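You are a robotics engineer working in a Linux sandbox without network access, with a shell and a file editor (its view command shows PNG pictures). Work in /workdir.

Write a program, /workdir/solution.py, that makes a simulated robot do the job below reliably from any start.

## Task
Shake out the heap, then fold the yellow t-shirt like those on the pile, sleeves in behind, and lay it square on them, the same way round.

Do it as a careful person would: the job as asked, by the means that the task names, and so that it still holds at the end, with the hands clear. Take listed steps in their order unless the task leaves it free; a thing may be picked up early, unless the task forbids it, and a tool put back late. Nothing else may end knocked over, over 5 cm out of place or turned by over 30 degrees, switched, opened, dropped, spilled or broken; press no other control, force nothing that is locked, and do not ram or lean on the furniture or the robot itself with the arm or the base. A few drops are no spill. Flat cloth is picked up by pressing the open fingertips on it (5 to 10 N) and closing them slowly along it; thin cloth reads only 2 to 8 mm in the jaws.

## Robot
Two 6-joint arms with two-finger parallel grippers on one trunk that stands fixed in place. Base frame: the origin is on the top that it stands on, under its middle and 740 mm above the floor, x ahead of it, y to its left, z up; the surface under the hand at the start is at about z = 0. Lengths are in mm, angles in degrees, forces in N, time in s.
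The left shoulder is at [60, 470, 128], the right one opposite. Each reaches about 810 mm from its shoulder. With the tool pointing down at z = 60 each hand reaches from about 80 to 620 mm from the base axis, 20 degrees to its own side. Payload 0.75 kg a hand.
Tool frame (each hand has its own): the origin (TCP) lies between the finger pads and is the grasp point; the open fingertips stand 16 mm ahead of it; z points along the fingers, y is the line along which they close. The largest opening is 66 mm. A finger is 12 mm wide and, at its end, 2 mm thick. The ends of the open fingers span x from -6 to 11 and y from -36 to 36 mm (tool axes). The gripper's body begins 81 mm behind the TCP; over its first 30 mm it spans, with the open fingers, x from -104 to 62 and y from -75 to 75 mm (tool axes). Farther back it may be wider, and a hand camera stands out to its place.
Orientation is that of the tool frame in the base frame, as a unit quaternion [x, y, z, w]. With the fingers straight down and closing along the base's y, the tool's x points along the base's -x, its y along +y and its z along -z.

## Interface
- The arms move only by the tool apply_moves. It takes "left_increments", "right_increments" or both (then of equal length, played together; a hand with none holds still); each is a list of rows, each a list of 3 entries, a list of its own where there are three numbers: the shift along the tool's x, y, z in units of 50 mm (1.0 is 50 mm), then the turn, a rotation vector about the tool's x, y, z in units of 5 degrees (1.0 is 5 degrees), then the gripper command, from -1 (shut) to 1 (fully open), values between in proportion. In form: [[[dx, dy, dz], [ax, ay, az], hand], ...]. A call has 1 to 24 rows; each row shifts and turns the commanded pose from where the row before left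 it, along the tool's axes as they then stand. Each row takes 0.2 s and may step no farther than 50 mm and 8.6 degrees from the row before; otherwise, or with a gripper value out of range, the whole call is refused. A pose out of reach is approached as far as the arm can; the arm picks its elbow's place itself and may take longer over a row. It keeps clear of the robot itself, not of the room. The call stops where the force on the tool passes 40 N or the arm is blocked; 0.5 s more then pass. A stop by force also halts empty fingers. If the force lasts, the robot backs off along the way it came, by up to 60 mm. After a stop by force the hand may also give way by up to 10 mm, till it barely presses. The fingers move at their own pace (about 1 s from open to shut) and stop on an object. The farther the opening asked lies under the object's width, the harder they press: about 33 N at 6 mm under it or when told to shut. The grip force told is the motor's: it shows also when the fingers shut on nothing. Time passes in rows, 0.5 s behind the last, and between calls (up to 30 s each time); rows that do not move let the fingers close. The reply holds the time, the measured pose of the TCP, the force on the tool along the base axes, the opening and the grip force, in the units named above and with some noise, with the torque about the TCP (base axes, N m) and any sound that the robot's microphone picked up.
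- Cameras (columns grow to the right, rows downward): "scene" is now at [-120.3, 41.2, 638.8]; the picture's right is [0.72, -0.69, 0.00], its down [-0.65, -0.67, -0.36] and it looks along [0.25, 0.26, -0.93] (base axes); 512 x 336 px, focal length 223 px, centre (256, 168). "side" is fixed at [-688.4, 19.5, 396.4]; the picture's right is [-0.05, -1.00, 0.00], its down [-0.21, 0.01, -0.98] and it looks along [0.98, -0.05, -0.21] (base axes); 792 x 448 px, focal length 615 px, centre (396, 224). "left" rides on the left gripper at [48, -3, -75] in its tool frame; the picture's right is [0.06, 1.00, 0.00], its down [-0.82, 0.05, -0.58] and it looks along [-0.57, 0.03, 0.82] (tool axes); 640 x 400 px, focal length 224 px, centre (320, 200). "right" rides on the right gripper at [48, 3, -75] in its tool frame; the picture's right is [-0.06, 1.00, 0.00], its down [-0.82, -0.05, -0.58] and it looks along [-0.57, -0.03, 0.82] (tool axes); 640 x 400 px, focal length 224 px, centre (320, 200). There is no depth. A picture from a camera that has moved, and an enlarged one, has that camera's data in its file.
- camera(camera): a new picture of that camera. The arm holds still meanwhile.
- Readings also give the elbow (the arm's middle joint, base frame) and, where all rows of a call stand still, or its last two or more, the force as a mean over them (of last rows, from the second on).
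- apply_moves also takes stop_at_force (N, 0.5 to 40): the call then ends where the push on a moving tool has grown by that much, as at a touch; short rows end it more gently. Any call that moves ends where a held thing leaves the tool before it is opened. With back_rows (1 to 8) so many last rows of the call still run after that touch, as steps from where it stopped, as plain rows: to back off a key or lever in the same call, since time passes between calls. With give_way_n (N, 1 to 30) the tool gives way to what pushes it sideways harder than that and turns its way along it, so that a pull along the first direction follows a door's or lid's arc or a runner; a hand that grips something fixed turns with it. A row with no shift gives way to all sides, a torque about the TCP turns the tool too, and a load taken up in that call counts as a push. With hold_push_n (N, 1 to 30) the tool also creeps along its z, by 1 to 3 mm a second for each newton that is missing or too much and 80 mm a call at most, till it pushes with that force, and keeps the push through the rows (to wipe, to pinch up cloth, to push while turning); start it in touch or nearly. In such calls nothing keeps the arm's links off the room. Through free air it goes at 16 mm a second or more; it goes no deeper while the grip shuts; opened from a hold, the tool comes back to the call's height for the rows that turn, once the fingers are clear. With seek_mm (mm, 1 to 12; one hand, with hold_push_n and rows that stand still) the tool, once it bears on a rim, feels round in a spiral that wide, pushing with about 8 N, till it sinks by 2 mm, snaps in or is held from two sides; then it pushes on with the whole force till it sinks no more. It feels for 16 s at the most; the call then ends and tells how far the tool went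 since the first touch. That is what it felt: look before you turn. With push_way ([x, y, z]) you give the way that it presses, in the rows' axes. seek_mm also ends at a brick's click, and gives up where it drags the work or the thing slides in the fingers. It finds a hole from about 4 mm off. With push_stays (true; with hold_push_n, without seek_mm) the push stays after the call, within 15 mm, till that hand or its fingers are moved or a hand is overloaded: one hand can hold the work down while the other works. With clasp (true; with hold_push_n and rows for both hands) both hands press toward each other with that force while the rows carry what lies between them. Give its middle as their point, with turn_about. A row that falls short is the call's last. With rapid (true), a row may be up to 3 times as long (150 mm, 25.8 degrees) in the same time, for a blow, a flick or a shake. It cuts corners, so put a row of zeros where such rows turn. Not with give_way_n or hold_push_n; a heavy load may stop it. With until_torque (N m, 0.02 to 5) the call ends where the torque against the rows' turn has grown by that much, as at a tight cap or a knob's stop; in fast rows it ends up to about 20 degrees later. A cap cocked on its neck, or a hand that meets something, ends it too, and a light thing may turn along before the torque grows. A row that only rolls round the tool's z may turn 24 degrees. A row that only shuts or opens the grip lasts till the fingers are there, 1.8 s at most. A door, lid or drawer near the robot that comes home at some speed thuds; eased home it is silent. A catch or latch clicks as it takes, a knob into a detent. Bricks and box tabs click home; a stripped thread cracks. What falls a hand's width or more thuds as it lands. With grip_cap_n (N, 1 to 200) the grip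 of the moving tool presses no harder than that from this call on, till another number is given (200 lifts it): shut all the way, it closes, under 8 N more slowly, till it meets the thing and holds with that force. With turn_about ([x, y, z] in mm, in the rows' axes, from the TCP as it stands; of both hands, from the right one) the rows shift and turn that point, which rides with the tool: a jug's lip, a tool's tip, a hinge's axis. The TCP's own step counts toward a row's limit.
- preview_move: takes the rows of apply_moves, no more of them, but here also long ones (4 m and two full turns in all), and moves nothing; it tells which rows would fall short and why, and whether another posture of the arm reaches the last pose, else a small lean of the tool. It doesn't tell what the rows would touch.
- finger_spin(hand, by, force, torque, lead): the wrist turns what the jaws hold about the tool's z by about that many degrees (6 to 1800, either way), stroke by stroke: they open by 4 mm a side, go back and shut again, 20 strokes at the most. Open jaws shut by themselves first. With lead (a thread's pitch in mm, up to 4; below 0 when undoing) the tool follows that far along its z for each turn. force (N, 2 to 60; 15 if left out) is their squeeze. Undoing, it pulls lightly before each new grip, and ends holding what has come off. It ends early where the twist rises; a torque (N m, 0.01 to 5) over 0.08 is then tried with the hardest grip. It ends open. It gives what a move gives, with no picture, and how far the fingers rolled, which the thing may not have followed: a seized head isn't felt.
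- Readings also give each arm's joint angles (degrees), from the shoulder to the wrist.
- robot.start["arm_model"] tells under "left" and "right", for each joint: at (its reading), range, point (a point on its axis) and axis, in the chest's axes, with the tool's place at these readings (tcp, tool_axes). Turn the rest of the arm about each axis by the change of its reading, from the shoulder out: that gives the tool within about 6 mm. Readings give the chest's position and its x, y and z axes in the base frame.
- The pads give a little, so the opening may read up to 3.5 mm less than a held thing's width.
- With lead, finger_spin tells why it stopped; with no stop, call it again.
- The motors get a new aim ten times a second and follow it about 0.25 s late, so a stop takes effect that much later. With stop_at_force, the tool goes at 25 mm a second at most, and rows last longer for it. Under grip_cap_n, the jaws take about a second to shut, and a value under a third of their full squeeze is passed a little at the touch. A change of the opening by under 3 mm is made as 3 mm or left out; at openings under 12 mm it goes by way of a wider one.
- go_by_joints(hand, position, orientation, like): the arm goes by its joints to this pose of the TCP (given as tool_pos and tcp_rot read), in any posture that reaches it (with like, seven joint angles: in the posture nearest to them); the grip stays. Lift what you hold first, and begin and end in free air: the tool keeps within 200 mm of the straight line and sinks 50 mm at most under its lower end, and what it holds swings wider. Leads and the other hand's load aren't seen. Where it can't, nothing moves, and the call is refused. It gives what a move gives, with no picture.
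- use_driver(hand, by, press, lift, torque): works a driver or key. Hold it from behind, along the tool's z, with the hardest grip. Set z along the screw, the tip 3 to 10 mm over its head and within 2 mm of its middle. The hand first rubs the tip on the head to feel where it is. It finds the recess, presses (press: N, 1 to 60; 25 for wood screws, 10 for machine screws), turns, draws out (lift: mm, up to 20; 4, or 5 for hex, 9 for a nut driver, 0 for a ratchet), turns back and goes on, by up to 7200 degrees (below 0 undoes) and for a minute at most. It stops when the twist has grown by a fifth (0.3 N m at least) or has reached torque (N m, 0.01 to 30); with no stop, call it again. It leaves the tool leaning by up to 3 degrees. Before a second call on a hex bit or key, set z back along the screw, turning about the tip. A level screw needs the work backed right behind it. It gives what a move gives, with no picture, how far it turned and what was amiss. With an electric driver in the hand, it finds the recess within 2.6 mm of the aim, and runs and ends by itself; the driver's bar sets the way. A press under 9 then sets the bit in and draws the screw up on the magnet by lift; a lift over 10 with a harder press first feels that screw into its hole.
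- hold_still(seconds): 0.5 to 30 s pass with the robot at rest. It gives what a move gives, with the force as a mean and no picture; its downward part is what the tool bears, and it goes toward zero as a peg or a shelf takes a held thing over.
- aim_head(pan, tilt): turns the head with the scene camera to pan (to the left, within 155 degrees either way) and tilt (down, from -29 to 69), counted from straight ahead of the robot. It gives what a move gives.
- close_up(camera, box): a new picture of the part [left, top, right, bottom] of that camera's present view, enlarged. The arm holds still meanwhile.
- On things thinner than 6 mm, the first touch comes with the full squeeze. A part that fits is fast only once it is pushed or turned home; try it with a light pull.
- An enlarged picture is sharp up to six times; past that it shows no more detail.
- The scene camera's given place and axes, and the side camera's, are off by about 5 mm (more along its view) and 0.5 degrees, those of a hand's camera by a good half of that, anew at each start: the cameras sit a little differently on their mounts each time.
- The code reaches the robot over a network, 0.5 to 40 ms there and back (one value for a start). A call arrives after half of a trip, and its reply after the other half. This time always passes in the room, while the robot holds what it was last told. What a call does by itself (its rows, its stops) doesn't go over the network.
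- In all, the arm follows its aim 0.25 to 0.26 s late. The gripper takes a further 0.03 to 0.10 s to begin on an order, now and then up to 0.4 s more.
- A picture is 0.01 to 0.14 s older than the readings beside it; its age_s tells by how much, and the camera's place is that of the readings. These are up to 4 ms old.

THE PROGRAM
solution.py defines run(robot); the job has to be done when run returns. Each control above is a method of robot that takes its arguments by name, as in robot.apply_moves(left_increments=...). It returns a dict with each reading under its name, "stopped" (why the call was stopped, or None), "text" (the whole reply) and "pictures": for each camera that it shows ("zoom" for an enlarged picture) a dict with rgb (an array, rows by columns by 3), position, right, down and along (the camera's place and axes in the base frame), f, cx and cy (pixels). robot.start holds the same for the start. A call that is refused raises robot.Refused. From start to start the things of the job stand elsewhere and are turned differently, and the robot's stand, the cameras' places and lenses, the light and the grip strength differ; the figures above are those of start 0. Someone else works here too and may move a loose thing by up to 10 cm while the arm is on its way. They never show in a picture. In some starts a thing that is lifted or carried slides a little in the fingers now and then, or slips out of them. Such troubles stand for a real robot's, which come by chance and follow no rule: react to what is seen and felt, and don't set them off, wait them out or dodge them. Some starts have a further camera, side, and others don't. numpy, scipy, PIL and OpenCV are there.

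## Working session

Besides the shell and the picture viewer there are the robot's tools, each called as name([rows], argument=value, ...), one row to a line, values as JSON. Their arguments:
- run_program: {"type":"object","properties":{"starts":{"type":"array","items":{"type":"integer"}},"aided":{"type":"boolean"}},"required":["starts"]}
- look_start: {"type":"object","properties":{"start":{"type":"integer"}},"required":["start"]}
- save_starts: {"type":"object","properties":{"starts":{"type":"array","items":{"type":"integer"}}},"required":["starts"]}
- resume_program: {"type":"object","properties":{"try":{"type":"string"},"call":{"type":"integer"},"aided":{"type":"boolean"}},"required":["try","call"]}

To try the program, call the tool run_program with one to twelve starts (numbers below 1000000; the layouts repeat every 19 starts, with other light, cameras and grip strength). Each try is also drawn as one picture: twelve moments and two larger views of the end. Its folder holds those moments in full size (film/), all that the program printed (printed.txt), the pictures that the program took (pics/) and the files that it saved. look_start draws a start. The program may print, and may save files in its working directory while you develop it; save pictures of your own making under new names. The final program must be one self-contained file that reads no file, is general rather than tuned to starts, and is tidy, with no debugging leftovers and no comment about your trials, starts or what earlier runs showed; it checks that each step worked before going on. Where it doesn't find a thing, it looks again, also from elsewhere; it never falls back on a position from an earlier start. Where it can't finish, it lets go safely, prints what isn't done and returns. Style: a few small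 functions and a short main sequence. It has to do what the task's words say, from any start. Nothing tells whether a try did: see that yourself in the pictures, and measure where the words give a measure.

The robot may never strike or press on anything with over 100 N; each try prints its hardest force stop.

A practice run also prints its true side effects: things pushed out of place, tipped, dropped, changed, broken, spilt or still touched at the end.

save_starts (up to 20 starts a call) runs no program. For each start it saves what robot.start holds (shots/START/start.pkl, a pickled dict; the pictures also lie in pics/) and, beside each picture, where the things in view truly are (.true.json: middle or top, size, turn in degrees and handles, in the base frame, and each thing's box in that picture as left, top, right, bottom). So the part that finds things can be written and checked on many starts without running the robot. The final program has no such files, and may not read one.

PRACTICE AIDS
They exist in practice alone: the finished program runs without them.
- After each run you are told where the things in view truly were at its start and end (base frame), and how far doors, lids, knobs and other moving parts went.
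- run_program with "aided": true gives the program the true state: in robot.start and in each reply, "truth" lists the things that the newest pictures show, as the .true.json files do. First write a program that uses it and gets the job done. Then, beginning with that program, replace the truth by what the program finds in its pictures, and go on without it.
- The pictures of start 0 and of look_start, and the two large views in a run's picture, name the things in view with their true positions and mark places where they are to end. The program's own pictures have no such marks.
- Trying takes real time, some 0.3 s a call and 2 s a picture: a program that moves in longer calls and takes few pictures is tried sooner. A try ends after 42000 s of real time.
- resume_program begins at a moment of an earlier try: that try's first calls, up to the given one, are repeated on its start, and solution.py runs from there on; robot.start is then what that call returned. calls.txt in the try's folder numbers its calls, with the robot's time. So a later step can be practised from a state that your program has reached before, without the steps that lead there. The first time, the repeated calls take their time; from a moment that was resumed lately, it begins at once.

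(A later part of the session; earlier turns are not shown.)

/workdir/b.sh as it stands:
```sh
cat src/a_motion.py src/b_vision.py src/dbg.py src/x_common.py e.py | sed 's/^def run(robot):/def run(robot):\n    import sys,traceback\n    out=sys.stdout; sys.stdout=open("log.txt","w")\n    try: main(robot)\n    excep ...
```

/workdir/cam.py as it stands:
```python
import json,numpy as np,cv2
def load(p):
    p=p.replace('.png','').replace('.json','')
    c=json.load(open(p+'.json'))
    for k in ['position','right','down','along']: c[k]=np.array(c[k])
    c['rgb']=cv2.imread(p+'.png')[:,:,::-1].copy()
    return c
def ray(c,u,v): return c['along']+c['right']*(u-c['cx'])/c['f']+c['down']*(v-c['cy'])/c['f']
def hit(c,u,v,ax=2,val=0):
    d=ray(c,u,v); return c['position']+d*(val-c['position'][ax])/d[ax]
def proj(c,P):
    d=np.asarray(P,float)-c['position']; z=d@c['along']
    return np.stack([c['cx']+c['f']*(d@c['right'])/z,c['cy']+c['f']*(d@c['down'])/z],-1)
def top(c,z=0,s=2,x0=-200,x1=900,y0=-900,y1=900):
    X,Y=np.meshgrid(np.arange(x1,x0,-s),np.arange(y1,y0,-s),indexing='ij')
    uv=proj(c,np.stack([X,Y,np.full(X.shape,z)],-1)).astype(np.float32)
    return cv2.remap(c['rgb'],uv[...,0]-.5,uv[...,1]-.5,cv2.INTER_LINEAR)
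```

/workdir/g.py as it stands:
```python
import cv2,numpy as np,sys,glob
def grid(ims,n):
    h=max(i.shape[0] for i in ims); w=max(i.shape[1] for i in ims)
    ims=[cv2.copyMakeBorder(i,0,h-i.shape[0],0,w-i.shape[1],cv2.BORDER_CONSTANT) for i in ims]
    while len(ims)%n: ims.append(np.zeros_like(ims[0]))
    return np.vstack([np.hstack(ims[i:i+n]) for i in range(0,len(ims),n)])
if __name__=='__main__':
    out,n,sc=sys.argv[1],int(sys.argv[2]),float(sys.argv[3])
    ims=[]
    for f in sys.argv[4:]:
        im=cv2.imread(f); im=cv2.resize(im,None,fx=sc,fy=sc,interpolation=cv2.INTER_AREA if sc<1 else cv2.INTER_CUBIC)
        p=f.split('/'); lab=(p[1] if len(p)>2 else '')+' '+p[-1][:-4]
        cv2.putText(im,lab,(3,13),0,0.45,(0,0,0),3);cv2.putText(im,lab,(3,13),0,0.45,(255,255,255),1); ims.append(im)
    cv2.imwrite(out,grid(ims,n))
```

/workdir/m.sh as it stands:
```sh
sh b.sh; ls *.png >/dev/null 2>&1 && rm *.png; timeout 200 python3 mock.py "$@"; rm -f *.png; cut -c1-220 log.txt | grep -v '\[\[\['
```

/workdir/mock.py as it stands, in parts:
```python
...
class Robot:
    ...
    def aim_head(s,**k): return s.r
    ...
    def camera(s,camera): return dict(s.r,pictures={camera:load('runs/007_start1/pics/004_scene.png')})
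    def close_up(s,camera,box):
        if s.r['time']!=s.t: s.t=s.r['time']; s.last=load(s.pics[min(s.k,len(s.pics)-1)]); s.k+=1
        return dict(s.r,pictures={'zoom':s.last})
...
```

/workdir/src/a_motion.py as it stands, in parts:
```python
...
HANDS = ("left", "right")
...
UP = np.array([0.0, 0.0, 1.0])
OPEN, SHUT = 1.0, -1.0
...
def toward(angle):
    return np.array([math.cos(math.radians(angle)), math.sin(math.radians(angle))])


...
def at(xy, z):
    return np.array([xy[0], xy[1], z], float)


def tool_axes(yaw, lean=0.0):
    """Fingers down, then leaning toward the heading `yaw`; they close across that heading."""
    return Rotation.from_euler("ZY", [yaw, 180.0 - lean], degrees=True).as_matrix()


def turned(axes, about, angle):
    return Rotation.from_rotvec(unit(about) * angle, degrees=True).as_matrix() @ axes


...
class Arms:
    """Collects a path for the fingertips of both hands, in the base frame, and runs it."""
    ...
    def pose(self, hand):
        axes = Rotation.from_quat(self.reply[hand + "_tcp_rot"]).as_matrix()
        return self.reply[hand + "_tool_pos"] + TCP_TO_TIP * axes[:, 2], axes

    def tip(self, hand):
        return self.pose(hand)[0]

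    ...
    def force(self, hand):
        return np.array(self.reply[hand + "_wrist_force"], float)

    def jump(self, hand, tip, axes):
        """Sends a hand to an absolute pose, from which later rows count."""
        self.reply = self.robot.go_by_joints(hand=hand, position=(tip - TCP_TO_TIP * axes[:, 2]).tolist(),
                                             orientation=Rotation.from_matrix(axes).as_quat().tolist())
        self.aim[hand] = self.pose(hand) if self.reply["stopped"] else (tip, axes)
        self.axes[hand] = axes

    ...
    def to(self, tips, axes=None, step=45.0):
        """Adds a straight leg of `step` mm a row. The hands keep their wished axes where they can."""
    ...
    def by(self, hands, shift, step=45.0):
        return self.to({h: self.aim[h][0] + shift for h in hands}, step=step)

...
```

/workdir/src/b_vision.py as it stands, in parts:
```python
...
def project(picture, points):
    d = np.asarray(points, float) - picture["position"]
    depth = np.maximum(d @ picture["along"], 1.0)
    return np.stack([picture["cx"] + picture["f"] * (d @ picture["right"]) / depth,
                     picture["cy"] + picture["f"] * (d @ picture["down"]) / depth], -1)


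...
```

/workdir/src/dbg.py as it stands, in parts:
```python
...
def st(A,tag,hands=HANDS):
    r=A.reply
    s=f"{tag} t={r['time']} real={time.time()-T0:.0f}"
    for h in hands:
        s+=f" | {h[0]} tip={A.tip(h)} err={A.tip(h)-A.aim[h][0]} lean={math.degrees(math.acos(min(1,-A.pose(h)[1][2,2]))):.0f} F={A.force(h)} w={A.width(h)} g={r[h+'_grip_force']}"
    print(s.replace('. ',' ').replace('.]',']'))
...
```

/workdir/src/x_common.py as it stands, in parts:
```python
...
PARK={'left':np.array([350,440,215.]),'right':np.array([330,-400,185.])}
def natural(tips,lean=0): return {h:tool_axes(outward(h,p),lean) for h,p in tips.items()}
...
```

View /workdir/v/b.png

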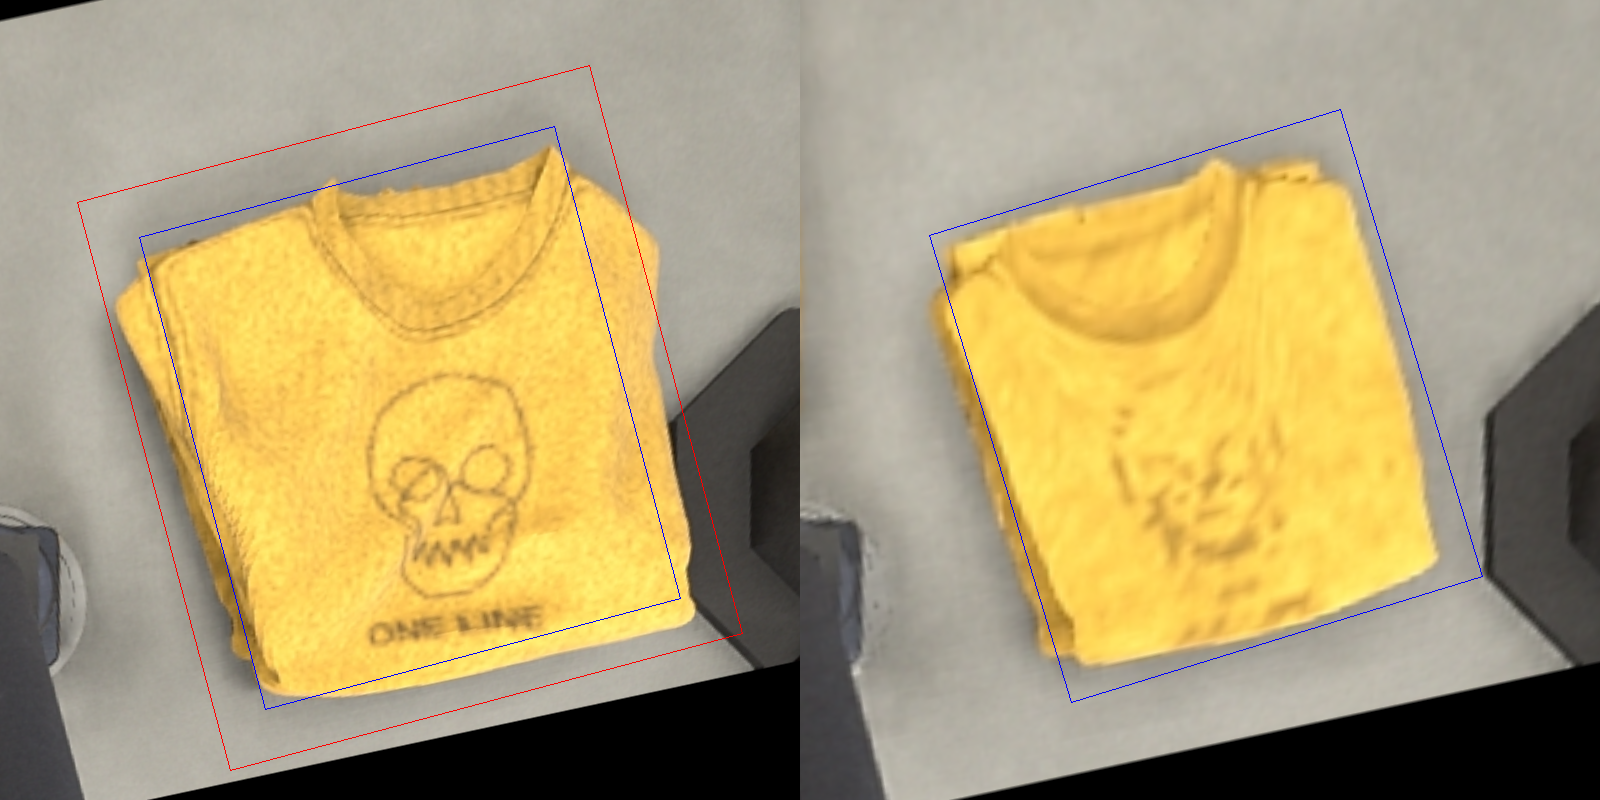

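View /workdir/v/a.png

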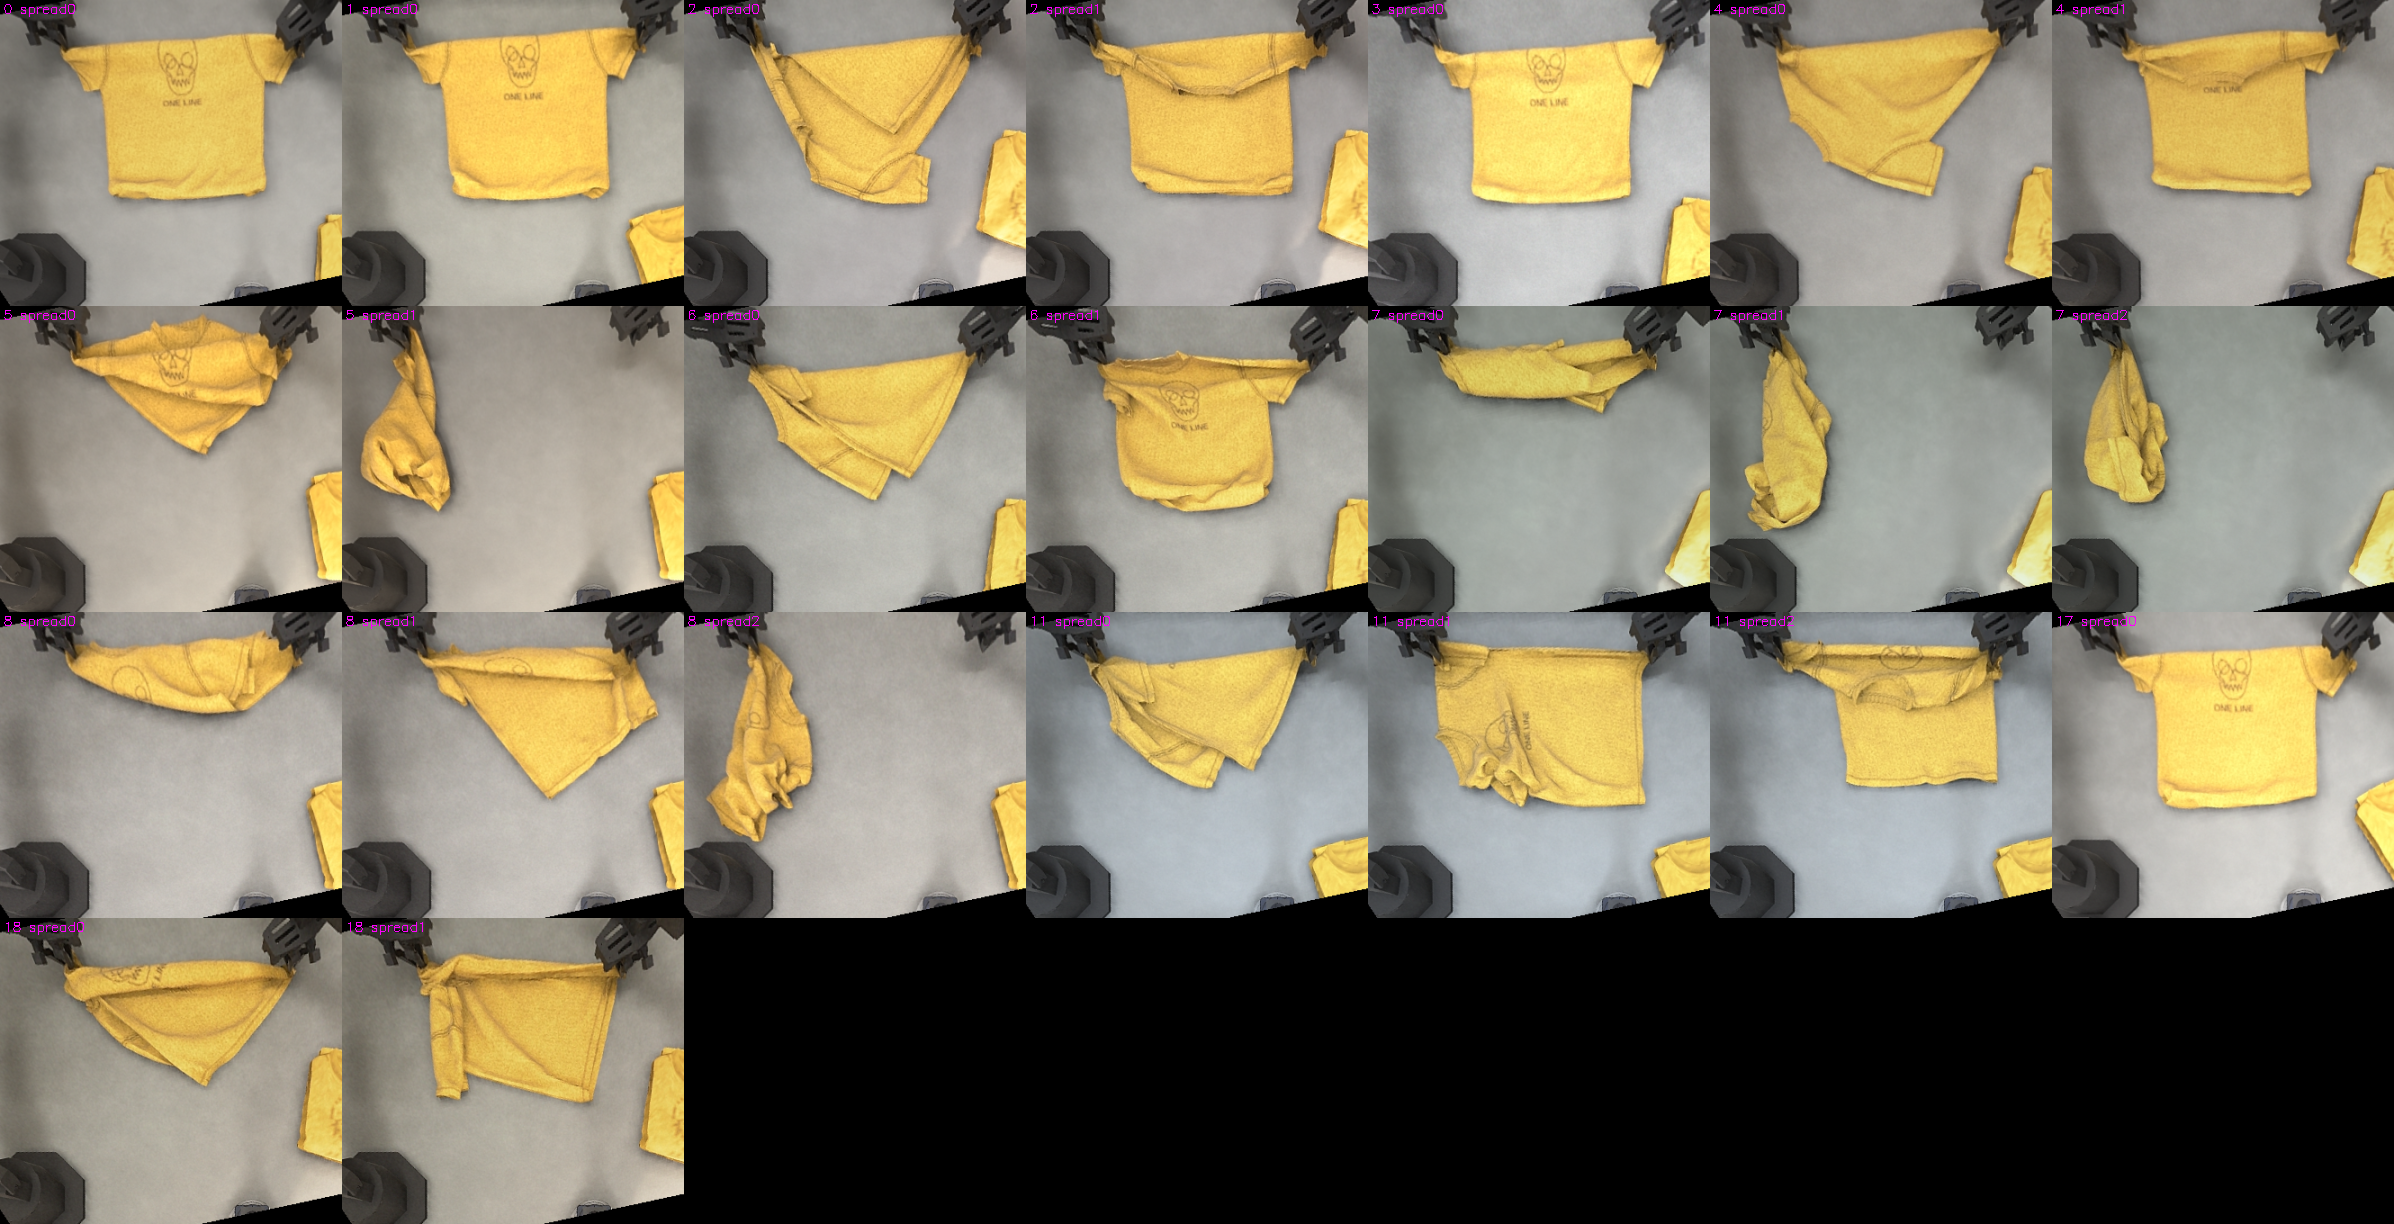

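```bash
cd /workdir
for s in $(seq 0 18); do echo -n "$s:$(ls shots/$s/pics | grep -c side.png) "; done; echo
cat > e.py <<'E'
def run(robot):
    import pickle
    A=Arms(robot)
    for h in HANDS: A.jump(h,PARK[h]+UP*60,natural(PARK)[h])
    robot.aim_head(pan=12,tilt=58)
    A.grip={h:SHUT for h in HANDS}
    cams=['scene']+(['side'] if 'side' in robot.start['pictures'] else [])
    base={c:robot.camera(camera=c)['pictures'][c] for c in cams}
    out=[]
    def crop(c,p,r=75):
        pic=base[c]; uv=project(pic,p); k=pic['f']*r/((p-pic['position'])@pic['along']); H,W=pic['rgb'].shape[:2]
        box=[max(0,uv[0]-k*1.3),max(0,uv[1]-k),min(W,uv[0]+k*1.3),min(H,uv[1]+k)]
        if box[2]-box[0]<12 or box[3]-box[1]<12: return None
        return robot.close_up(camera=c,box=[int(b) for b in box])['pictures']['zoom']
    def rec(tag):
        st(A,tag)
        for h in HANDS:
            out.append(dict(tag=tag,hand=h,tip=A.tip(h),axes=A.pose(h)[1],q=A.reply[h+'_joint angles'],F=A.force(h),pics={**{c:crop(c,A.tip(h)) for c in cams},'hand':robot.camera(camera=h)['pictures'][h]}))
    def visit(l,r,R,zs):
        for z in zs:
            T={'left':at(l,z),'right':at(r,z)}
            if z<10: A.to({h:T[h]+UP*50 for h in T},R or natural(T)).to({h:T[h]+UP*14 for h in T})
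            A.to(T,R or natural(T)).run(); rec(f'{z}')
            if z<10: A.by(HANDS,UP*50)
    M={'left':tool_axes(-90,30),'right':tool_axes(90,25)}
    visit((330,300),(400,-40),None,(200,-3))
    visit((590,380),(590,-120),None,(200,-3))
    visit((520,200),(520,20),M,(170,))
    visit((410,200),(410,20),M,(-3,170))
    visit((220,200),(220,20),M,(190,))
    M={'left':tool_axes(-90,35),'right':tool_axes(90,10)}
    visit((330,-130),(330,-310),M,(170,))
    M={'left':turned(tool_axes(-90),at(toward(-140-90),0),35),'right':tool_axes(90,5)}
    visit((30,-130),(30,-310),M,(90,))
    pickle.dump(dict(obs=out,base=base,model=robot.start['arm_model']),open('cal.pkl','wb'))
E
sh m.sh runs/012_start1/pics/083_zoom.png | cut -c1-150; rm -f cal.pkl; python3 -c "
import pickle,json; s=pickle.load(open('shots/0/start.pkl','rb')); print(s['arm_model']['left'])"
```

```text
0:1 1:1 2:1 3:1 4:1 5:1 6:1 7:1 8:1 9:1 10:1 11:1 12:1 13:1 14:1 15:1 16:1 17:1 18:1 
200 t=2.3 real=0 | l tip=[330 300 200] err=[ 0  0 -0] lean=0 F=[-0 -0  0] w=3 g=0.1 | r tip=[400 -40 200] err=[0 0 0] lean=9 F=[-1  0  1] w=3 g=0.2
-3 t=4.0 real=0 | l tip=[330 300  -3] err=[ 0  0 -0] lean=0 F=[-0 -0  0] w=3 g=0.1 | r tip=[400 -40  -3] err=[0 0 0] lean=0 F=[-1  0  1] w=3 g=0.2
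200 t=6.3 real=0 | l tip=[590 380 200] err=[-0 -0 -0] lean=18 F=[-0 -0  0] w=3 g=0.1 | r tip=[ 590 -120  200] err=[-0  0 -0] lean=30 F=[-1  0  1] w=3 
-3 t=8.0 real=0 | l tip=[590 380  -3] err=[-0 -0  0] lean=18 F=[-0 -0  0] w=3 g=0.1 | r tip=[ 590 -120   -3] err=[0 0 0] lean=12 F=[-1  0  1] w=3 g=0.
170 t=11.1 real=0 | l tip=[520 200 170] err=[-0  0  0] lean=30 F=[-0 -0  0] w=3 g=0.1 | r tip=[520  20 170] err=[-0  0 -0] lean=42 F=[-1  0  1] w=3 g=
-3 t=12.8 real=0 | l tip=[410 200  -3] err=[ 0 -0  0] lean=30 F=[-0 -0  0] w=3 g=0.1 | r tip=[410  20  -3] err=[ 0 -0  0] lean=25 F=[-1  0  1] w=3 g=0
170 t=14.3 real=0 | l tip=[410 200 170] err=[ 0 -0 -0] lean=30 F=[-0 -0  0] w=3 g=0.1 | r tip=[410  20 170] err=[ 0 -0 -0] lean=25 F=[-1  0  1] w=3 g=
190 t=15.8 real=1 | l tip=[220 200 190] err=[ 0 -0 -0] lean=33 F=[-0 -0  0] w=3 g=0.1 | r tip=[220  20 190] err=[ 0 -0 -0] lean=25 F=[-1  0  1] w=3 g=
170 t=17.9 real=1 | l tip=[ 330 -130  170] err=[0 0 0] lean=35 F=[-0 -0  0] w=3 g=0.1 | r tip=[ 330 -310  170] err=[ 0 -0 -0] lean=10 F=[-1  0  1] w=3
90 t=19.8 real=1 | l tip=[  30 -130   90] err=[ 0 -0 -0] lean=35 F=[-0 -0  0] w=3 g=0.1 | r tip=[  30 -310   90] err=[ 0 -0 -0] lean=5 F=[-1  0  1] w=
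{'at': [35.4, -15.64, 0.0, 81.19, -0.01, 114.85, 35.35], 'range': [[-175.0, 175.0], [-104.0, 70.0], [0.0, 0.0], [2.0, 178.0], [-175.0, 175.0], [-105.0, 126.0], [-175.0, 175.0]], 'point': [[60.0, 470.0, -48.0], [60.0, 470.0, 0.0], [60.0, 470.0, 0.0], [40.8, 483.6, 305.0], [189.2, 378.2, 387.8], [263.4, 325.4, 429.2], [262.8, 325.9, 324.4]], 'axis': [[0.0, 0.0, -1.0], [0.5793, 0.8151, 0.0], [0.0, 0.0, 0.0], [0.5793, 0.8151, 0.0], [-0.742, 0.5274, -0.414], [0.5792, 0.8152, 0.0002], [0.0055, -0.0042, 1.0]], 'slides': [False, False, False, False, False, False, False], 'tcp': [262.4, 326.3, 229.4], 'tool_axes': [[-1.0, 0.0, 0.0047], [0.0, 1.0, 0.0042], [-0.0047, 0.0042, -1.0]]}
```

run_program(starts=[1,2,3,4,5,6,7,8])

```text
start 1: the program ran to its end; ended at 27 s after 75 calls; force stops 0; side effects: none; picture: runs/016_start1/film.png
truly, at the start (base frame, mm): yellow t-shirt middle [79.0, 212.0, 36.0], its own corners (two of the hem, then the upper outer ends) [[6.0, 216.0, 3.0], [91.0, 233.0, 20.0], [95.0, 111.0, 1.0], [25.0, 289.0, 1.0]], the middle of its top edge [171.0, 164.0, 3.0], 17% lying open; folded yellow t-shirt middle [97.0, -203.0, 31.0], turned -73.0 degrees; folded yellow t-shirt middle [106.0, -190.0, 10.0], turned -76.0 degrees
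truly, at the end (base frame, mm): yellow t-shirt middle [79.0, 212.0, 36.0], its own corners (two of the hem, then the upper outer ends) [[6.0, 216.0, 3.0], [91.0, 233.0, 20.0], [95.0, 111.0, 1.0], [25.0, 289.0, 1.0]], the middle of its top edge [171.0, 164.0, 3.0], 17% lying open; folded yellow t-shirt middle [97.0, -203.0, 31.0], turned -73.0 degrees; folded yellow t-shirt middle [106.0, -190.0, 10.0], turned -76.0 degrees

start 2: the program ran to its end; ended at 27 s after 75 calls; force stops 0; side effects: none; picture: runs/016_start2/film.png
truly, at the start (base frame, mm): yellow t-shirt middle [129.0, 162.0, 36.0], its own corners (two of the hem, then the upper outer ends) [[56.0, 166.0, 3.0], [141.0, 183.0, 20.0], [145.0, 61.0, 1.0], [75.0, 239.0, 1.0]], the middle of its top edge [221.0, 114.0, 3.0], 17% lying open; folded yellow t-shirt middle [236.0, -209.0, 31.0], turned -103.0 degrees; folded yellow t-shirt middle [246.0, -212.0, 10.0], turned -105.0 degrees
truly, at the end (base frame, mm): yellow t-shirt middle [129.0, 162.0, 36.0], its own corners (two of the hem, then the upper outer ends) [[56.0, 166.0, 3.0], [141.0, 183.0, 20.0], [145.0, 61.0, 1.0], [75.0, 239.0, 1.0]], the middle of its top edge [221.0, 114.0, 3.0], 17% lying open; folded yellow t-shirt middle [236.0, -209.0, 31.0], turned -103.0 degrees; folded yellow t-shirt middle [246.0, -212.0, 10.0], turned -105.0 degrees

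start 3: the program ran to its end; ended at 28 s after 75 calls; force stops 0; side effects: none; picture: runs/016_start3/film.png
truly, at the start (base frame, mm): yellow t-shirt middle [129.0, 162.0, 36.0], its own corners (two of the hem, then the upper outer ends) [[56.0, 166.0, 3.0], [141.0, 183.0, 20.0], [145.0, 61.0, 1.0], [75.0, 239.0, 1.0]], the middle of its top edge [221.0, 114.0, 3.0], 17% lying open; folded yellow t-shirt middle [105.0, -199.0, 31.0], turned -101.0 degrees; folded yellow t-shirt middle [114.0, -203.0, 10.0], turned -103.0 degrees
truly, at the end (base frame, mm): yellow t-shirt middle [129.0, 162.0, 36.0], its own corners (two of the hem, then the upper outer ends) [[56.0, 166.0, 3.0], [141.0, 183.0, 20.0], [145.0, 61.0, 1.0], [75.0, 239.0, 1.0]], the middle of its top edge [221.0, 114.0, 3.0], 17% lying open; folded yellow t-shirt middle [105.0, -199.0, 31.0], turned -101.0 degrees; folded yellow t-shirt middle [114.0, -203.0, 10.0], turned -103.0 degrees
truly, parts that move: brown card box right front ear turns from 90 (shut) to 0 (open) degrees: -0 at the start, -0 to -0 on the way, -0 at the end; brown card box front wall turns from 90 (shut) to 0 (open) degrees: -0 at the start, -0 to -0 on the way, -0 at the end; brown card box wall top turns from 90 (shut) to 0 (open) degrees: -0 at the start, -0 to -0 on the way, -0 at the end; brown card box inner wall turns from 90 (shut) to 0 (open) degrees: 0 at the start, 0 to 0 on the way, 0 at the end; brown card box left front ear turns from 90 (shut) to 0 (open) degrees: -0 at the start, -0 to -0 on the way, -0 at the end

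start 4: the program ran to its end; ended at 27 s after 75 calls; force stops 0; side effects: none; picture: runs/016_start4/film.png
truly, at the start (base frame, mm): yellow t-shirt middle [121.0, 148.0, 36.0], its own corners (two of the hem, then the upper outer ends) [[194.0, 144.0, 3.0], [109.0, 127.0, 20.0], [105.0, 249.0, 1.0], [175.0, 71.0, 1.0]], the middle of its top edge [29.0, 196.0, 3.0], 17% lying open; folded yellow t-shirt middle [161.0, -214.0, 31.0], turned -104.0 degrees; folded yellow t-shirt middle [171.0, -216.0, 10.0], turned -107.0 degrees
truly, at the end (base frame, mm): yellow t-shirt middle [121.0, 148.0, 36.0], its own corners (two of the hem, then the upper outer ends) [[194.0, 144.0, 3.0], [109.0, 127.0, 20.0], [105.0, 249.0, 1.0], [175.0, 71.0, 1.0]], the middle of its top edge [29.0, 196.0, 3.0], 17% lying open; folded yellow t-shirt middle [161.0, -214.0, 31.0], turned -104.0 degrees; folded yellow t-shirt middle [171.0, -216.0, 10.0], turned -107.0 degrees

start 5: the program ran to its end; ended at 26 s after 75 calls; force stops 0; side effects: none; picture: runs/016_start5/film.png
truly, at the start (base frame, mm): yellow t-shirt middle [129.0, 162.0, 36.0], its own corners (two of the hem, then the upper outer ends) [[56.0, 166.0, 3.0], [141.0, 183.0, 20.0], [145.0, 61.0, 1.0], [75.0, 239.0, 1.0]], the middle of its top edge [221.0, 114.0, 3.0], 17% lying open; folded yellow t-shirt middle [178.0, -237.0, 31.0], turned -83.0 degrees; folded yellow t-shirt middle [190.0, -228.0, 10.0], turned -86.0 degrees
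truly, at the end (base frame, mm): yellow t-shirt middle [129.0, 162.0, 36.0], its own corners (two of the hem, then the upper outer ends) [[56.0, 166.0, 3.0], [141.0, 183.0, 20.0], [145.0, 61.0, 1.0], [75.0, 239.0, 1.0]], the middle of its top edge [221.0, 114.0, 3.0], 17% lying open; folded yellow t-shirt middle [178.0, -237.0, 31.0], turned -83.0 degrees; folded yellow t-shirt middle [190.0, -228.0, 10.0], turned -86.0 degrees

start 6: the program ran to its end; ended at 27 s after 75 calls; force stops 0; side effects: none; picture: runs/016_start6/film.png
truly, at the start (base frame, mm): yellow t-shirt middle [121.0, 148.0, 36.0], its own corners (two of the hem, then the upper outer ends) [[194.0, 144.0, 3.0], [109.0, 127.0, 20.0], [105.0, 249.0, 1.0], [175.0, 71.0, 1.0]], the middle of its top edge [29.0, 196.0, 3.0], 17% lying open; folded yellow t-shirt middle [124.0, -218.0, 31.0], turned -101.0 degrees; folded yellow t-shirt middle [133.0, -222.0, 10.0], turned -103.0 degrees
truly, at the end (base frame, mm): yellow t-shirt middle [121.0, 148.0, 36.0], its own corners (two of the hem, then the upper outer ends) [[194.0, 144.0, 3.0], [109.0, 127.0, 20.0], [105.0, 249.0, 1.0], [175.0, 71.0, 1.0]], the middle of its top edge [29.0, 196.0, 3.0], 17% lying open; folded yellow t-shirt middle [124.0, -218.0, 31.0], turned -101.0 degrees; folded yellow t-shirt middle [133.0, -222.0, 10.0], turned -103.0 degrees

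start 7: the program ran to its end; ended at 28 s after 75 calls; force stops 0; side effects: none; picture: runs/016_start7/film.png
truly, at the start (base frame, mm): yellow t-shirt middle [121.0, 148.0, 36.0], its own corners (two of the hem, then the upper outer ends) [[194.0, 144.0, 3.0], [109.0, 127.0, 20.0], [105.0, 249.0, 1.0], [175.0, 71.0, 1.0]], the middle of its top edge [29.0, 196.0, 3.0], 17% lying open; folded yellow t-shirt middle [134.0, -231.0, 31.0], turned -116.0 degrees; folded yellow t-shirt middle [144.0, -226.0, 10.0], turned -118.0 degrees
truly, at the end (base frame, mm): yellow t-shirt middle [121.0, 148.0, 36.0], its own corners (two of the hem, then the upper outer ends) [[194.0, 144.0, 3.0], [109.0, 127.0, 20.0], [105.0, 249.0, 1.0], [175.0, 71.0, 1.0]], the middle of its top edge [29.0, 196.0, 3.0], 17% lying open; folded yellow t-shirt middle [134.0, -231.0, 31.0], turned -116.0 degrees; folded yellow t-shirt middle [144.0, -226.0, 10.0], turned -118.0 degrees

start 8: the program ran to its end; ended at 28 s after 75 calls; force stops 0; side effects: none; picture: runs/016_start8/film.png
truly, at the start (base frame, mm): yellow t-shirt middle [121.0, 148.0, 36.0], its own corners (two of the hem, then the upper outer ends) [[194.0, 144.0, 3.0], [109.0, 127.0, 20.0], [105.0, 249.0, 1.0], [175.0, 71.0, 1.0]], the middle of its top edge [29.0, 196.0, 3.0], 17% lying open; folded yellow t-shirt middle [179.0, -234.0, 31.0], turned -79.0 degrees; folded yellow t-shirt middle [190.0, -221.0, 10.0], turned -81.0 degrees
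truly, at the end (base frame, mm): yellow t-shirt middle [121.0, 148.0, 36.0], its own corners (two of the hem, then the upper outer ends) [[194.0, 144.0, 3.0], [109.0, 127.0, 20.0], [105.0, 249.0, 1.0], [175.0, 71.0, 1.0]], the middle of its top edge [29.0, 196.0, 3.0], 17% lying open; folded yellow t-shirt middle [179.0, -234.0, 31.0], turned -79.0 degrees; folded yellow t-shirt middle [190.0, -221.0, 10.0], turned -81.0 degrees
truly, parts that move: brown card box right side turns from 90 (shut) to 0 (open) degrees: 0 at the start, 0 to 0 on the way, 0 at the end; brown card box right front ear turns from 90 (shut) to 0 (open) degrees: -0 at the start, -0 to -0 on the way, -0 at the end; brown card box right back ear turns from 90 (shut) to 0 (open) degrees: 0 at the start, 0 to 0 on the way, 0 at the end; brown card box front wall turns from 90 (shut) to 0 (open) degrees: -0 at the start, -0 to -0 on the way, -0 at the end; brown card box back wall turns from 90 (shut) to 0 (open) degrees: -0 at the start, -0 to -0 on the way, -0 at the end; brown card box left back ear turns from 90 (shut) to 0 (open) degrees: 0 at the start, 0 to 0 on the way, 0 at the end; brown card box left side turns from 90 (shut) to 0 (open) degrees: 0 at the start, 0 to 0 on the way, 0 at the end
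```

```bash
cd /workdir; cp e.py e016.py; cat > /tmp/i.py <<'E'
import sys,glob,pickle; sys.path.insert(0,'/workdir')
from cam import *
from g import grid
D=pickle.load(open('runs/016_start1/cal.pkl','rb'))
ims=[]
for h in ('left','right'):
  for c in ('scene','side','hand'):
    for o in D['obs']:
        if o['hand']!=h: continue
        p=o['pics'][c]
        if p is None: ims.append(np.zeros((10,10,3),np.uint8)); continue
        im=p['rgb'][...,::-1].copy(); uv=proj(p,o['tip']); cv2.circle(im,tuple(np.int32(uv)),5,(0,0,255),-1)
        ims.append(cv2.resize(im,(230,int(230*im.shape[0]/im.shape[1])),interpolation=cv2.INTER_AREA))
cv2.imwrite('v/a.png',grid(ims,10))
E
python3 /tmp/i.py; grep -h "^-3" runs/016_*/log.txt | sed 's/w=[0-9.]* g=[0-9.]*//g' | cut -c1-170
```

```text
-3 t=7.9 real=18 | l tip=[330 300   1] err=[ 0 -0  4] lean=0 F=[-3  1 19]  | r tip=[400 -41  -2] err=[-0 -1  1] lean=0 F=[ 4  4 15] 
-3 t=12.7 real=34 | l tip=[589 378  -0] err=[-1 -2  3] lean=18 F=[-3 -2 12]  | r tip=[ 591 -124   -1] err=[ 1 -4  2] lean=12 F=[-20 -15  12] 
-3 t=18.3 real=56 | l tip=[411 201   9] err=[ 1  1 12] lean=30 F=[-6 11 28]  | r tip=[411  18  -4] err=[ 1 -2 -1] lean=24 F=[ 3  0 12] 
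-3 t=8.0 real=23 | l tip=[330 299  -0] err=[ 0 -1  3] lean=0 F=[-1  1 16]  | r tip=[401 -43  -1] err=[ 1 -3  2] lean=1 F=[ 3  4 16] 
-3 t=12.6 real=38 | l tip=[588 379   3] err=[-2 -1  6] lean=18 F=[-5 -1 22]  | r tip=[ 591 -125    1] err=[ 1 -5  4] lean=12 F=[-21 -15  11] 
-3 t=18.3 real=61 | l tip=[412 202   5] err=[2 2 8] lean=30 F=[-3  9 23]  | r tip=[411  17   1] err=[ 1 -3  4] lean=24 F=[-1 -6 18] 
-3 t=7.8 real=21 | l tip=[330 301   0] err=[0 1 3] lean=0 F=[-0 -1 12]  | r tip=[401 -43   1] err=[ 1 -3  4] lean=0 F=[ 3  4 17] 
-3 t=13.0 real=38 | l tip=[587 379   3] err=[-3 -1  6] lean=18 F=[-6 -0 21]  | r tip=[ 590 -126    1] err=[-0 -6  4] lean=12 F=[-21 -15   8] 
-3 t=19.0 real=60 | l tip=[411 204   5] err=[1 4 8] lean=30 F=[-3  8 22]  | r tip=[413  17   3] err=[ 3 -3  6] lean=25 F=[ 1 -2 18] 
-3 t=7.8 real=23 | l tip=[330 300   1] err=[-0 -0  4] lean=0 F=[-1 -0 18]  | r tip=[401 -41  -2] err=[ 1 -1  1] lean=0 F=[ 6  6 15] 
-3 t=12.4 real=39 | l tip=[588 380   1] err=[-2 -0  4] lean=18 F=[-3 -1 17]  | r tip=[ 590 -123    1] err=[ 0 -3  4] lean=12 F=[-23 -16   7] 
-3 t=17.9 real=59 | l tip=[410 202   7] err=[ 0  2 10] lean=30 F=[-7 10 28]  | r tip=[412  19   1] err=[ 2 -1  4] lean=25 F=[ 3  0 17] 
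-3 t=7.9 real=21 | l tip=[330 300   0] err=[-0  0  3] lean=0 F=[-0 -0 15]  | r tip=[400 -42   2] err=[ 0 -2  5] lean=0 F=[ 4  5 18] 
-3 t=12.4 real=36 | l tip=[589 379   2] err=[-1 -1  5] lean=18 F=[-1 -2 18]  | r tip=[ 589 -123    2] err=[-1 -3  5] lean=12 F=[-25 -17  10] 
-3 t=18.0 real=62 | l tip=[411 201  10] err=[ 1  1 13] lean=31 F=[-6 13 31]  | r tip=[411  18   7] err=[ 1 -2 10] lean=25 F=[-3 -8 21] 
-3 t=7.8 real=22 | l tip=[330 301   1] err=[0 1 4] lean=0 F=[-1 -0 22]  | r tip=[400 -40   1] err=[-0 -0  4] lean=0 F=[ 5  5 16] 
-3 t=12.5 real=44 | l tip=[588 380  -0] err=[-2 -0  3] lean=17 F=[-4 -2 17]  | r tip=[ 591 -122    2] err=[ 1 -2  5] lean=12 F=[-24 -17  11] 
-3 t=18.2 real=67 | l tip=[409 202   5] err=[-1  2  8] lean=30 F=[-5  9 24]  | r tip=[410  16   5] err=[-0 -4  8] lean=25 F=[ -8 -12  16] 
-3 t=8.0 real=20 | l tip=[329 302   0] err=[-1  2  3] lean=0 F=[-0  1 14]  | r tip=[400 -42   1] err=[ 0 -2  4] lean=1 F=[ 3  4 17] 
-3 t=13.0 real=36 | l tip=[588 379   1] err=[-2 -1  4] lean=18 F=[-4 -2 20]  | r tip=[ 590 -124    1] err=[-0 -4  4] lean=12 F=[-16 -11   8] 
-3 t=18.8 real=57 | l tip=[412 202   5] err=[2 2 8] lean=30 F=[-2  8 21]  | r tip=[412  18   7] err=[ 2 -2 10] lean=25 F=[-2 -7 22] 
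-3 t=8.2 real=26 | l tip=[329 300   0] err=[-1  0  3] lean=0 F=[-0 -1 16]  | r tip=[399 -42  -0] err=[-1 -2  3] lean=1 F=[ 3  3 14] 
-3 t=13.5 real=47 | l tip=[589 380   3] err=[-1 -0  6] lean=18 F=[-4 -1 19]  | r tip=[ 591 -124    2] err=[ 1 -4  5] lean=12 F=[-20 -14   9] 
-3 t=19.1 real=68 | l tip=[410 202   4] err=[-0  2  7] lean=30 F=[-4  8 22]  | r tip=[412  17   6] err=[ 2 -3  9] lean=25 F=[-4 -9 17] 
```

View /workdir/v/a.png

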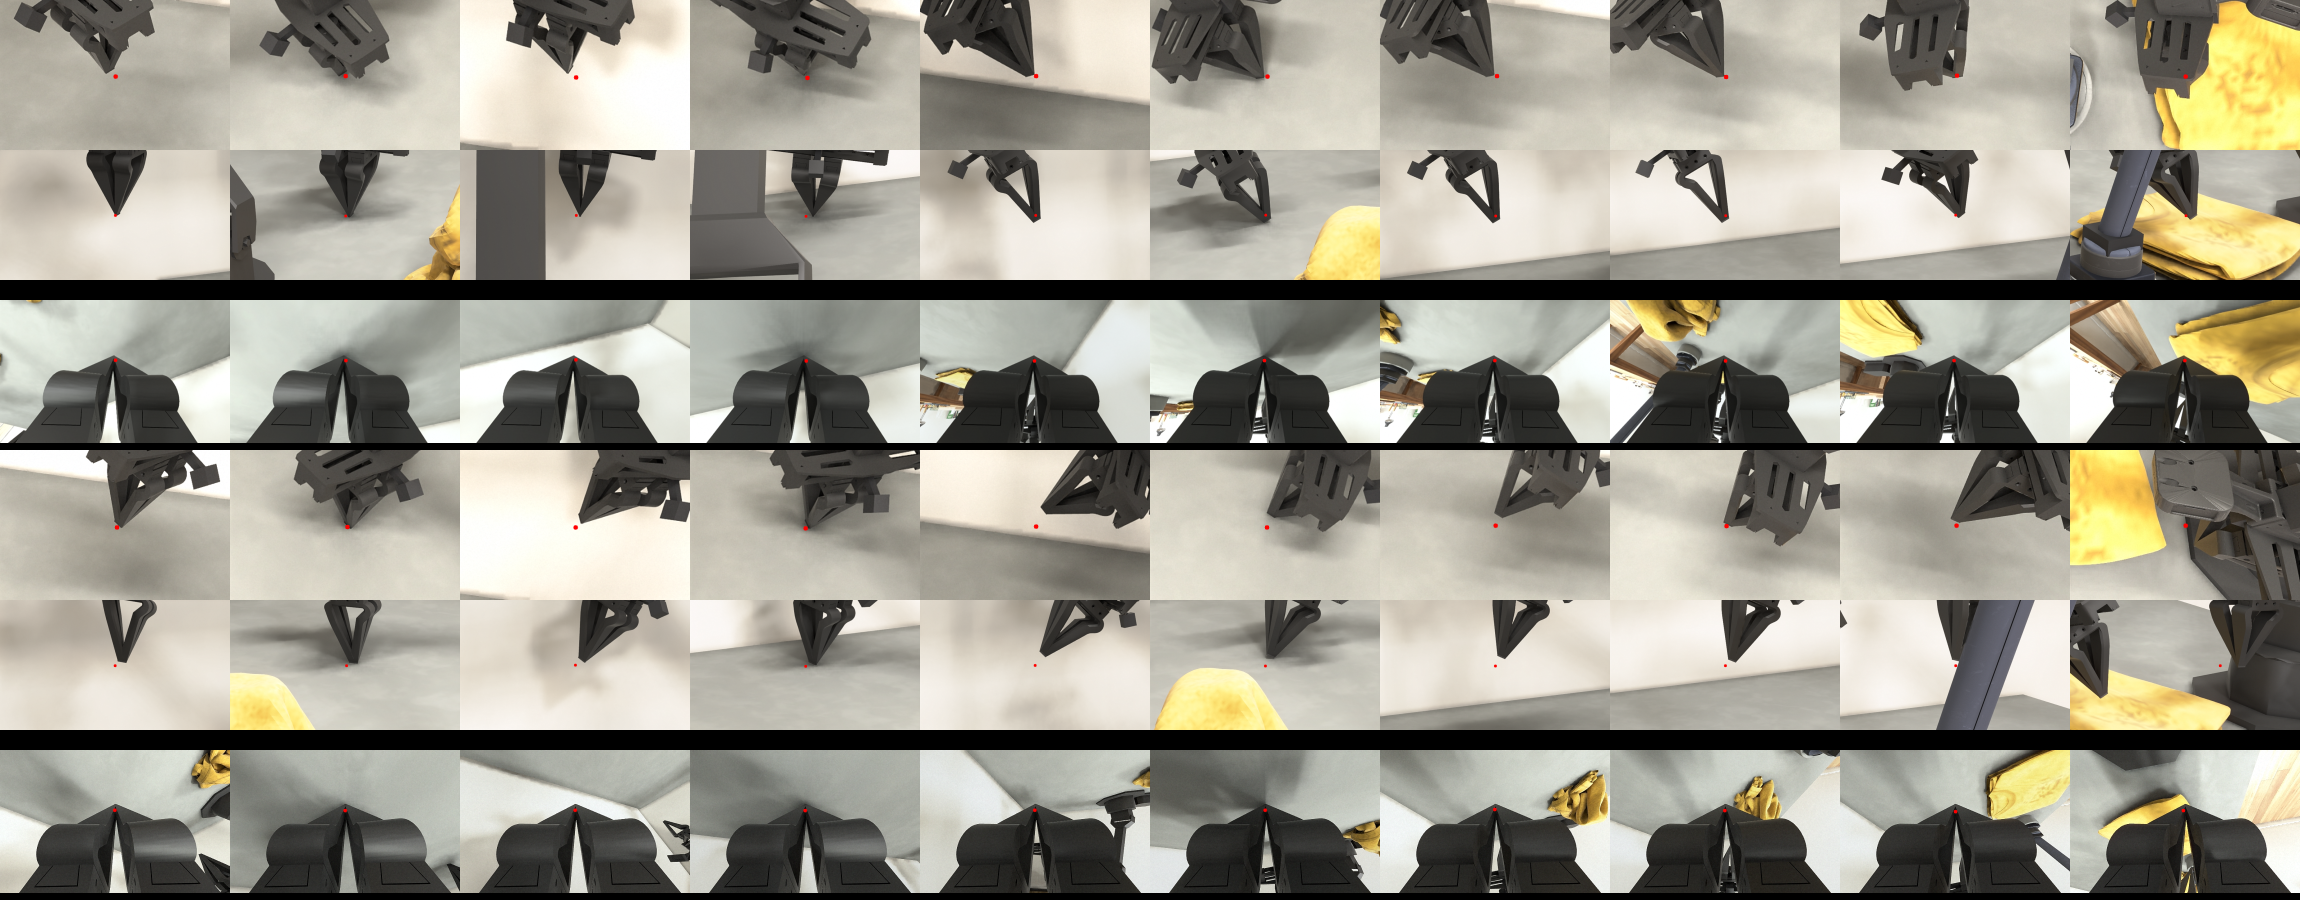

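```bash
cd /workdir; cat > /tmp/i.py <<'E'
import sys,glob,pickle; sys.path.insert(0,'/workdir')
from cam import *
np.set_printoptions(precision=0,suppress=True,linewidth=200)
def find(p,o):
    if p is None: return None
    g=cv2.GaussianBlur(p['rgb'].max(2).astype(np.float32),(0,0),1.2)
    t=o['tip']+2.5*o['axes'][:,0]; uv=proj(p,t); d=uv-proj(p,t-40*o['axes'][:,2]); k=p['f']/((t-p['position'])@p['along'])
    if np.linalg.norm(d)<18*k: return None
    d/=np.linalg.norm(d); Y,X=np.indices(g.shape); P=np.stack([X,Y],-1)+.5
    near=np.linalg.norm(P-uv,axis=2)<36*k
    bg=np.percentile(g[near],70); fg=np.percentile(g[near],3)
    Q=P[near&(g<fg+.3*(bg-fg))]
    if len(Q)<10: return None
    s=Q@d; e=Q[s>s.max()-5*k].mean(0)+d*1.5*k
    if np.linalg.norm(e-uv)>30*k: return None
    return e,(e-uv)/k
for s in range(1,9):
    D=pickle.load(open(f'runs/016_start{s}/cal.pkl','rb'))
    for h in ('left','right'):
        out=''
        for o in [o for o in D['obs'] if o['hand']==h]:
            a,b=find(o['pics']['scene'],o),find(o['pics']['side'],o)
            f=lambda r:'%3d,%3d'%tuple(r[1].round()) if r else '   .   '
            out+=f(a)+' '+f(b)+' |'
        print(s,h[0],out)
E
python3 /tmp/i.py
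```

```text
1 l  -4, -7   3, -2 | 16, -1   5, -1 | -7, -8   5, -2 |  0, -6   9, -3 |-15,  9   3,  3 | -4,  0   3,  5 | -4, -2   3,  3 | -3, -2   2,  3 |-10,  6   8, -2 |  1, 19  10, -1 |
1 r   0, -5   5, -6 | -1, -2   3, -4 |  4,-10   6, -8 |  1, -4   5, -3 |  6,-18   8,-15 |  2,-14   2,-10 |  1,-12   5,-12 | -1, -3   6, -7 | -5, -7    .    |  1, 12    .    |
2 l  -9, -9  -1, -4 |  0, -8   1, -2 | -9, -6   0, -1 | -6, -3   2,  1 | -6, -8   1, -2 | -3, -6    .    | -5, -7   1, -2 | -7, -8  -1, -3 | -4, -7  -1, -2 |  6, -4   0, 18 |
2 r   1, -9    .    | -3, -4   5, -5 |  1, -9   6, -5 | -1, -4   7, -2 |  1,-11    .    | -2, -9    .    |  0,-10    .    |  9,-10    .    |  1, -9   5, -7 |   .      9, -5 |
3 l   4,  2   5,  3 | 11,  2   5,  4 |  4,  7   5,  5 |  5,  9   6,  6 |  3,  4   5,  3 |  6,  3   6,  4 |  4,  4   5,  3 |  5,  0   5,  2 |  2,  4    .    | 18,  6   6,  1 |
3 r   1,  4   3,  2 | -7,  3   6,  4 |  4,  4   6,  1 |  3,  6   7,  3 |  5,  2   6,  0 |  4,  3   7,  3 |  3,  2   5,  0 | 14,  6   5,  3 |  1,  2   7,  0 |   .       .    |
4 l   2,  1  10, -1 | 23,  2  11,  0 | -5,  1   9, -2 |  0,  2  11, -1 | -2,  1   9,  0 | -1,  1    .    |  0,  1   8,  0 |  4,  2  10,  1 |  1,  3  12,  0 |  9, -5    .    |
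4 r  -3, -1   6, -3 | -4,  0   7, -2 | -3, -2   9, -3 | -5, -1   9, -1 |  0, -4    .    | -3, -3    .    | -2, -3    .    |  9, -1    .    | -4, -5   8, -3 |   .       .    |
5 l -14,-11  -9, -6 | 12,-10  -8, -4 |-11, -7  -4, -2 | -5, -6  -1, -3 | -8,  0  -4,  6 | -4,  2   0, -3 | -9,  0 -15, 24 |-11, -3 -10,  3 |-12, -5  -1,  7 |-10,  1    .    |
5 r  -9, -6  -4,  0 |   .     -4,  0 | -6, -9  -3,  0 | -7, -8  -3,  0 | -9, -5    .    | -6, -4    .    |  0,-10    .    | 13, 21    .    | -4,-10   0, -1 |   .       .    |
6 l   2, 15  12, -3 |  2, 17  10, -1 | -4, 17   8, -6 |-11, 13   9, -4 | -3, 12   8, -7 | -6, 12   3, -3 | -2, 11   8, -6 |  2, 11  10, -4 |  0, 13  17, -3 |  5,  2 -11, 25 |
6 r  -3, 10    .    | -2, 14    .    | -5, 13    .    | -4, 15    .    | -3, 11  10, -7 | -2, 12  11, -2 | -2, 10  10, -5 |  7, 15  10, -2 | -3,  7  13, -4 |-17, -4    .    |
7 l  -1,  0   0, -3 | 10,  0  -1, -2 | -3, -1  -3, -4 | -1,  1  -2, -2 | -1, -3  -2, -5 | -2, -2  -4, -3 | -1, -2  -2, -4 |  1,  0   0, -4 |  2,  1    .    |  5, 10   3, -5 |
7 r -10,  0  -9, -3 |-10,  1  -9, -2 | -7, -2  -8, -5 | -8,  0  -8, -4 |-10,  5  -8,  1 | -9,  5  -8,  1 | -9,  0  -8, -2 |  8, 22  -8, -1 | -2, -3  -2, -5 |-24, -5    .    |
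8 l   5, -5   7,-13 | 16, -7   6,-13 |  5, -5   7,-12 |  6, -4   7,-12 |  8, -7   7,-15 |  8, -7   6,-13 |  7, -6   7,-15 |  6, -5   6,-13 |  9, -3    .    | 11,  3    .    |
8 r   9, -5   7,-14 | -9, -6   6,-14 | 10, -4   7,-13 | 10, -2   7,-13 |  7, -3   7,-13 |  7, -1   7,-10 |  8, -5   7,-15 | 21, 16   7,-12 | 13, -1  10,-13 |   .       .    |
```

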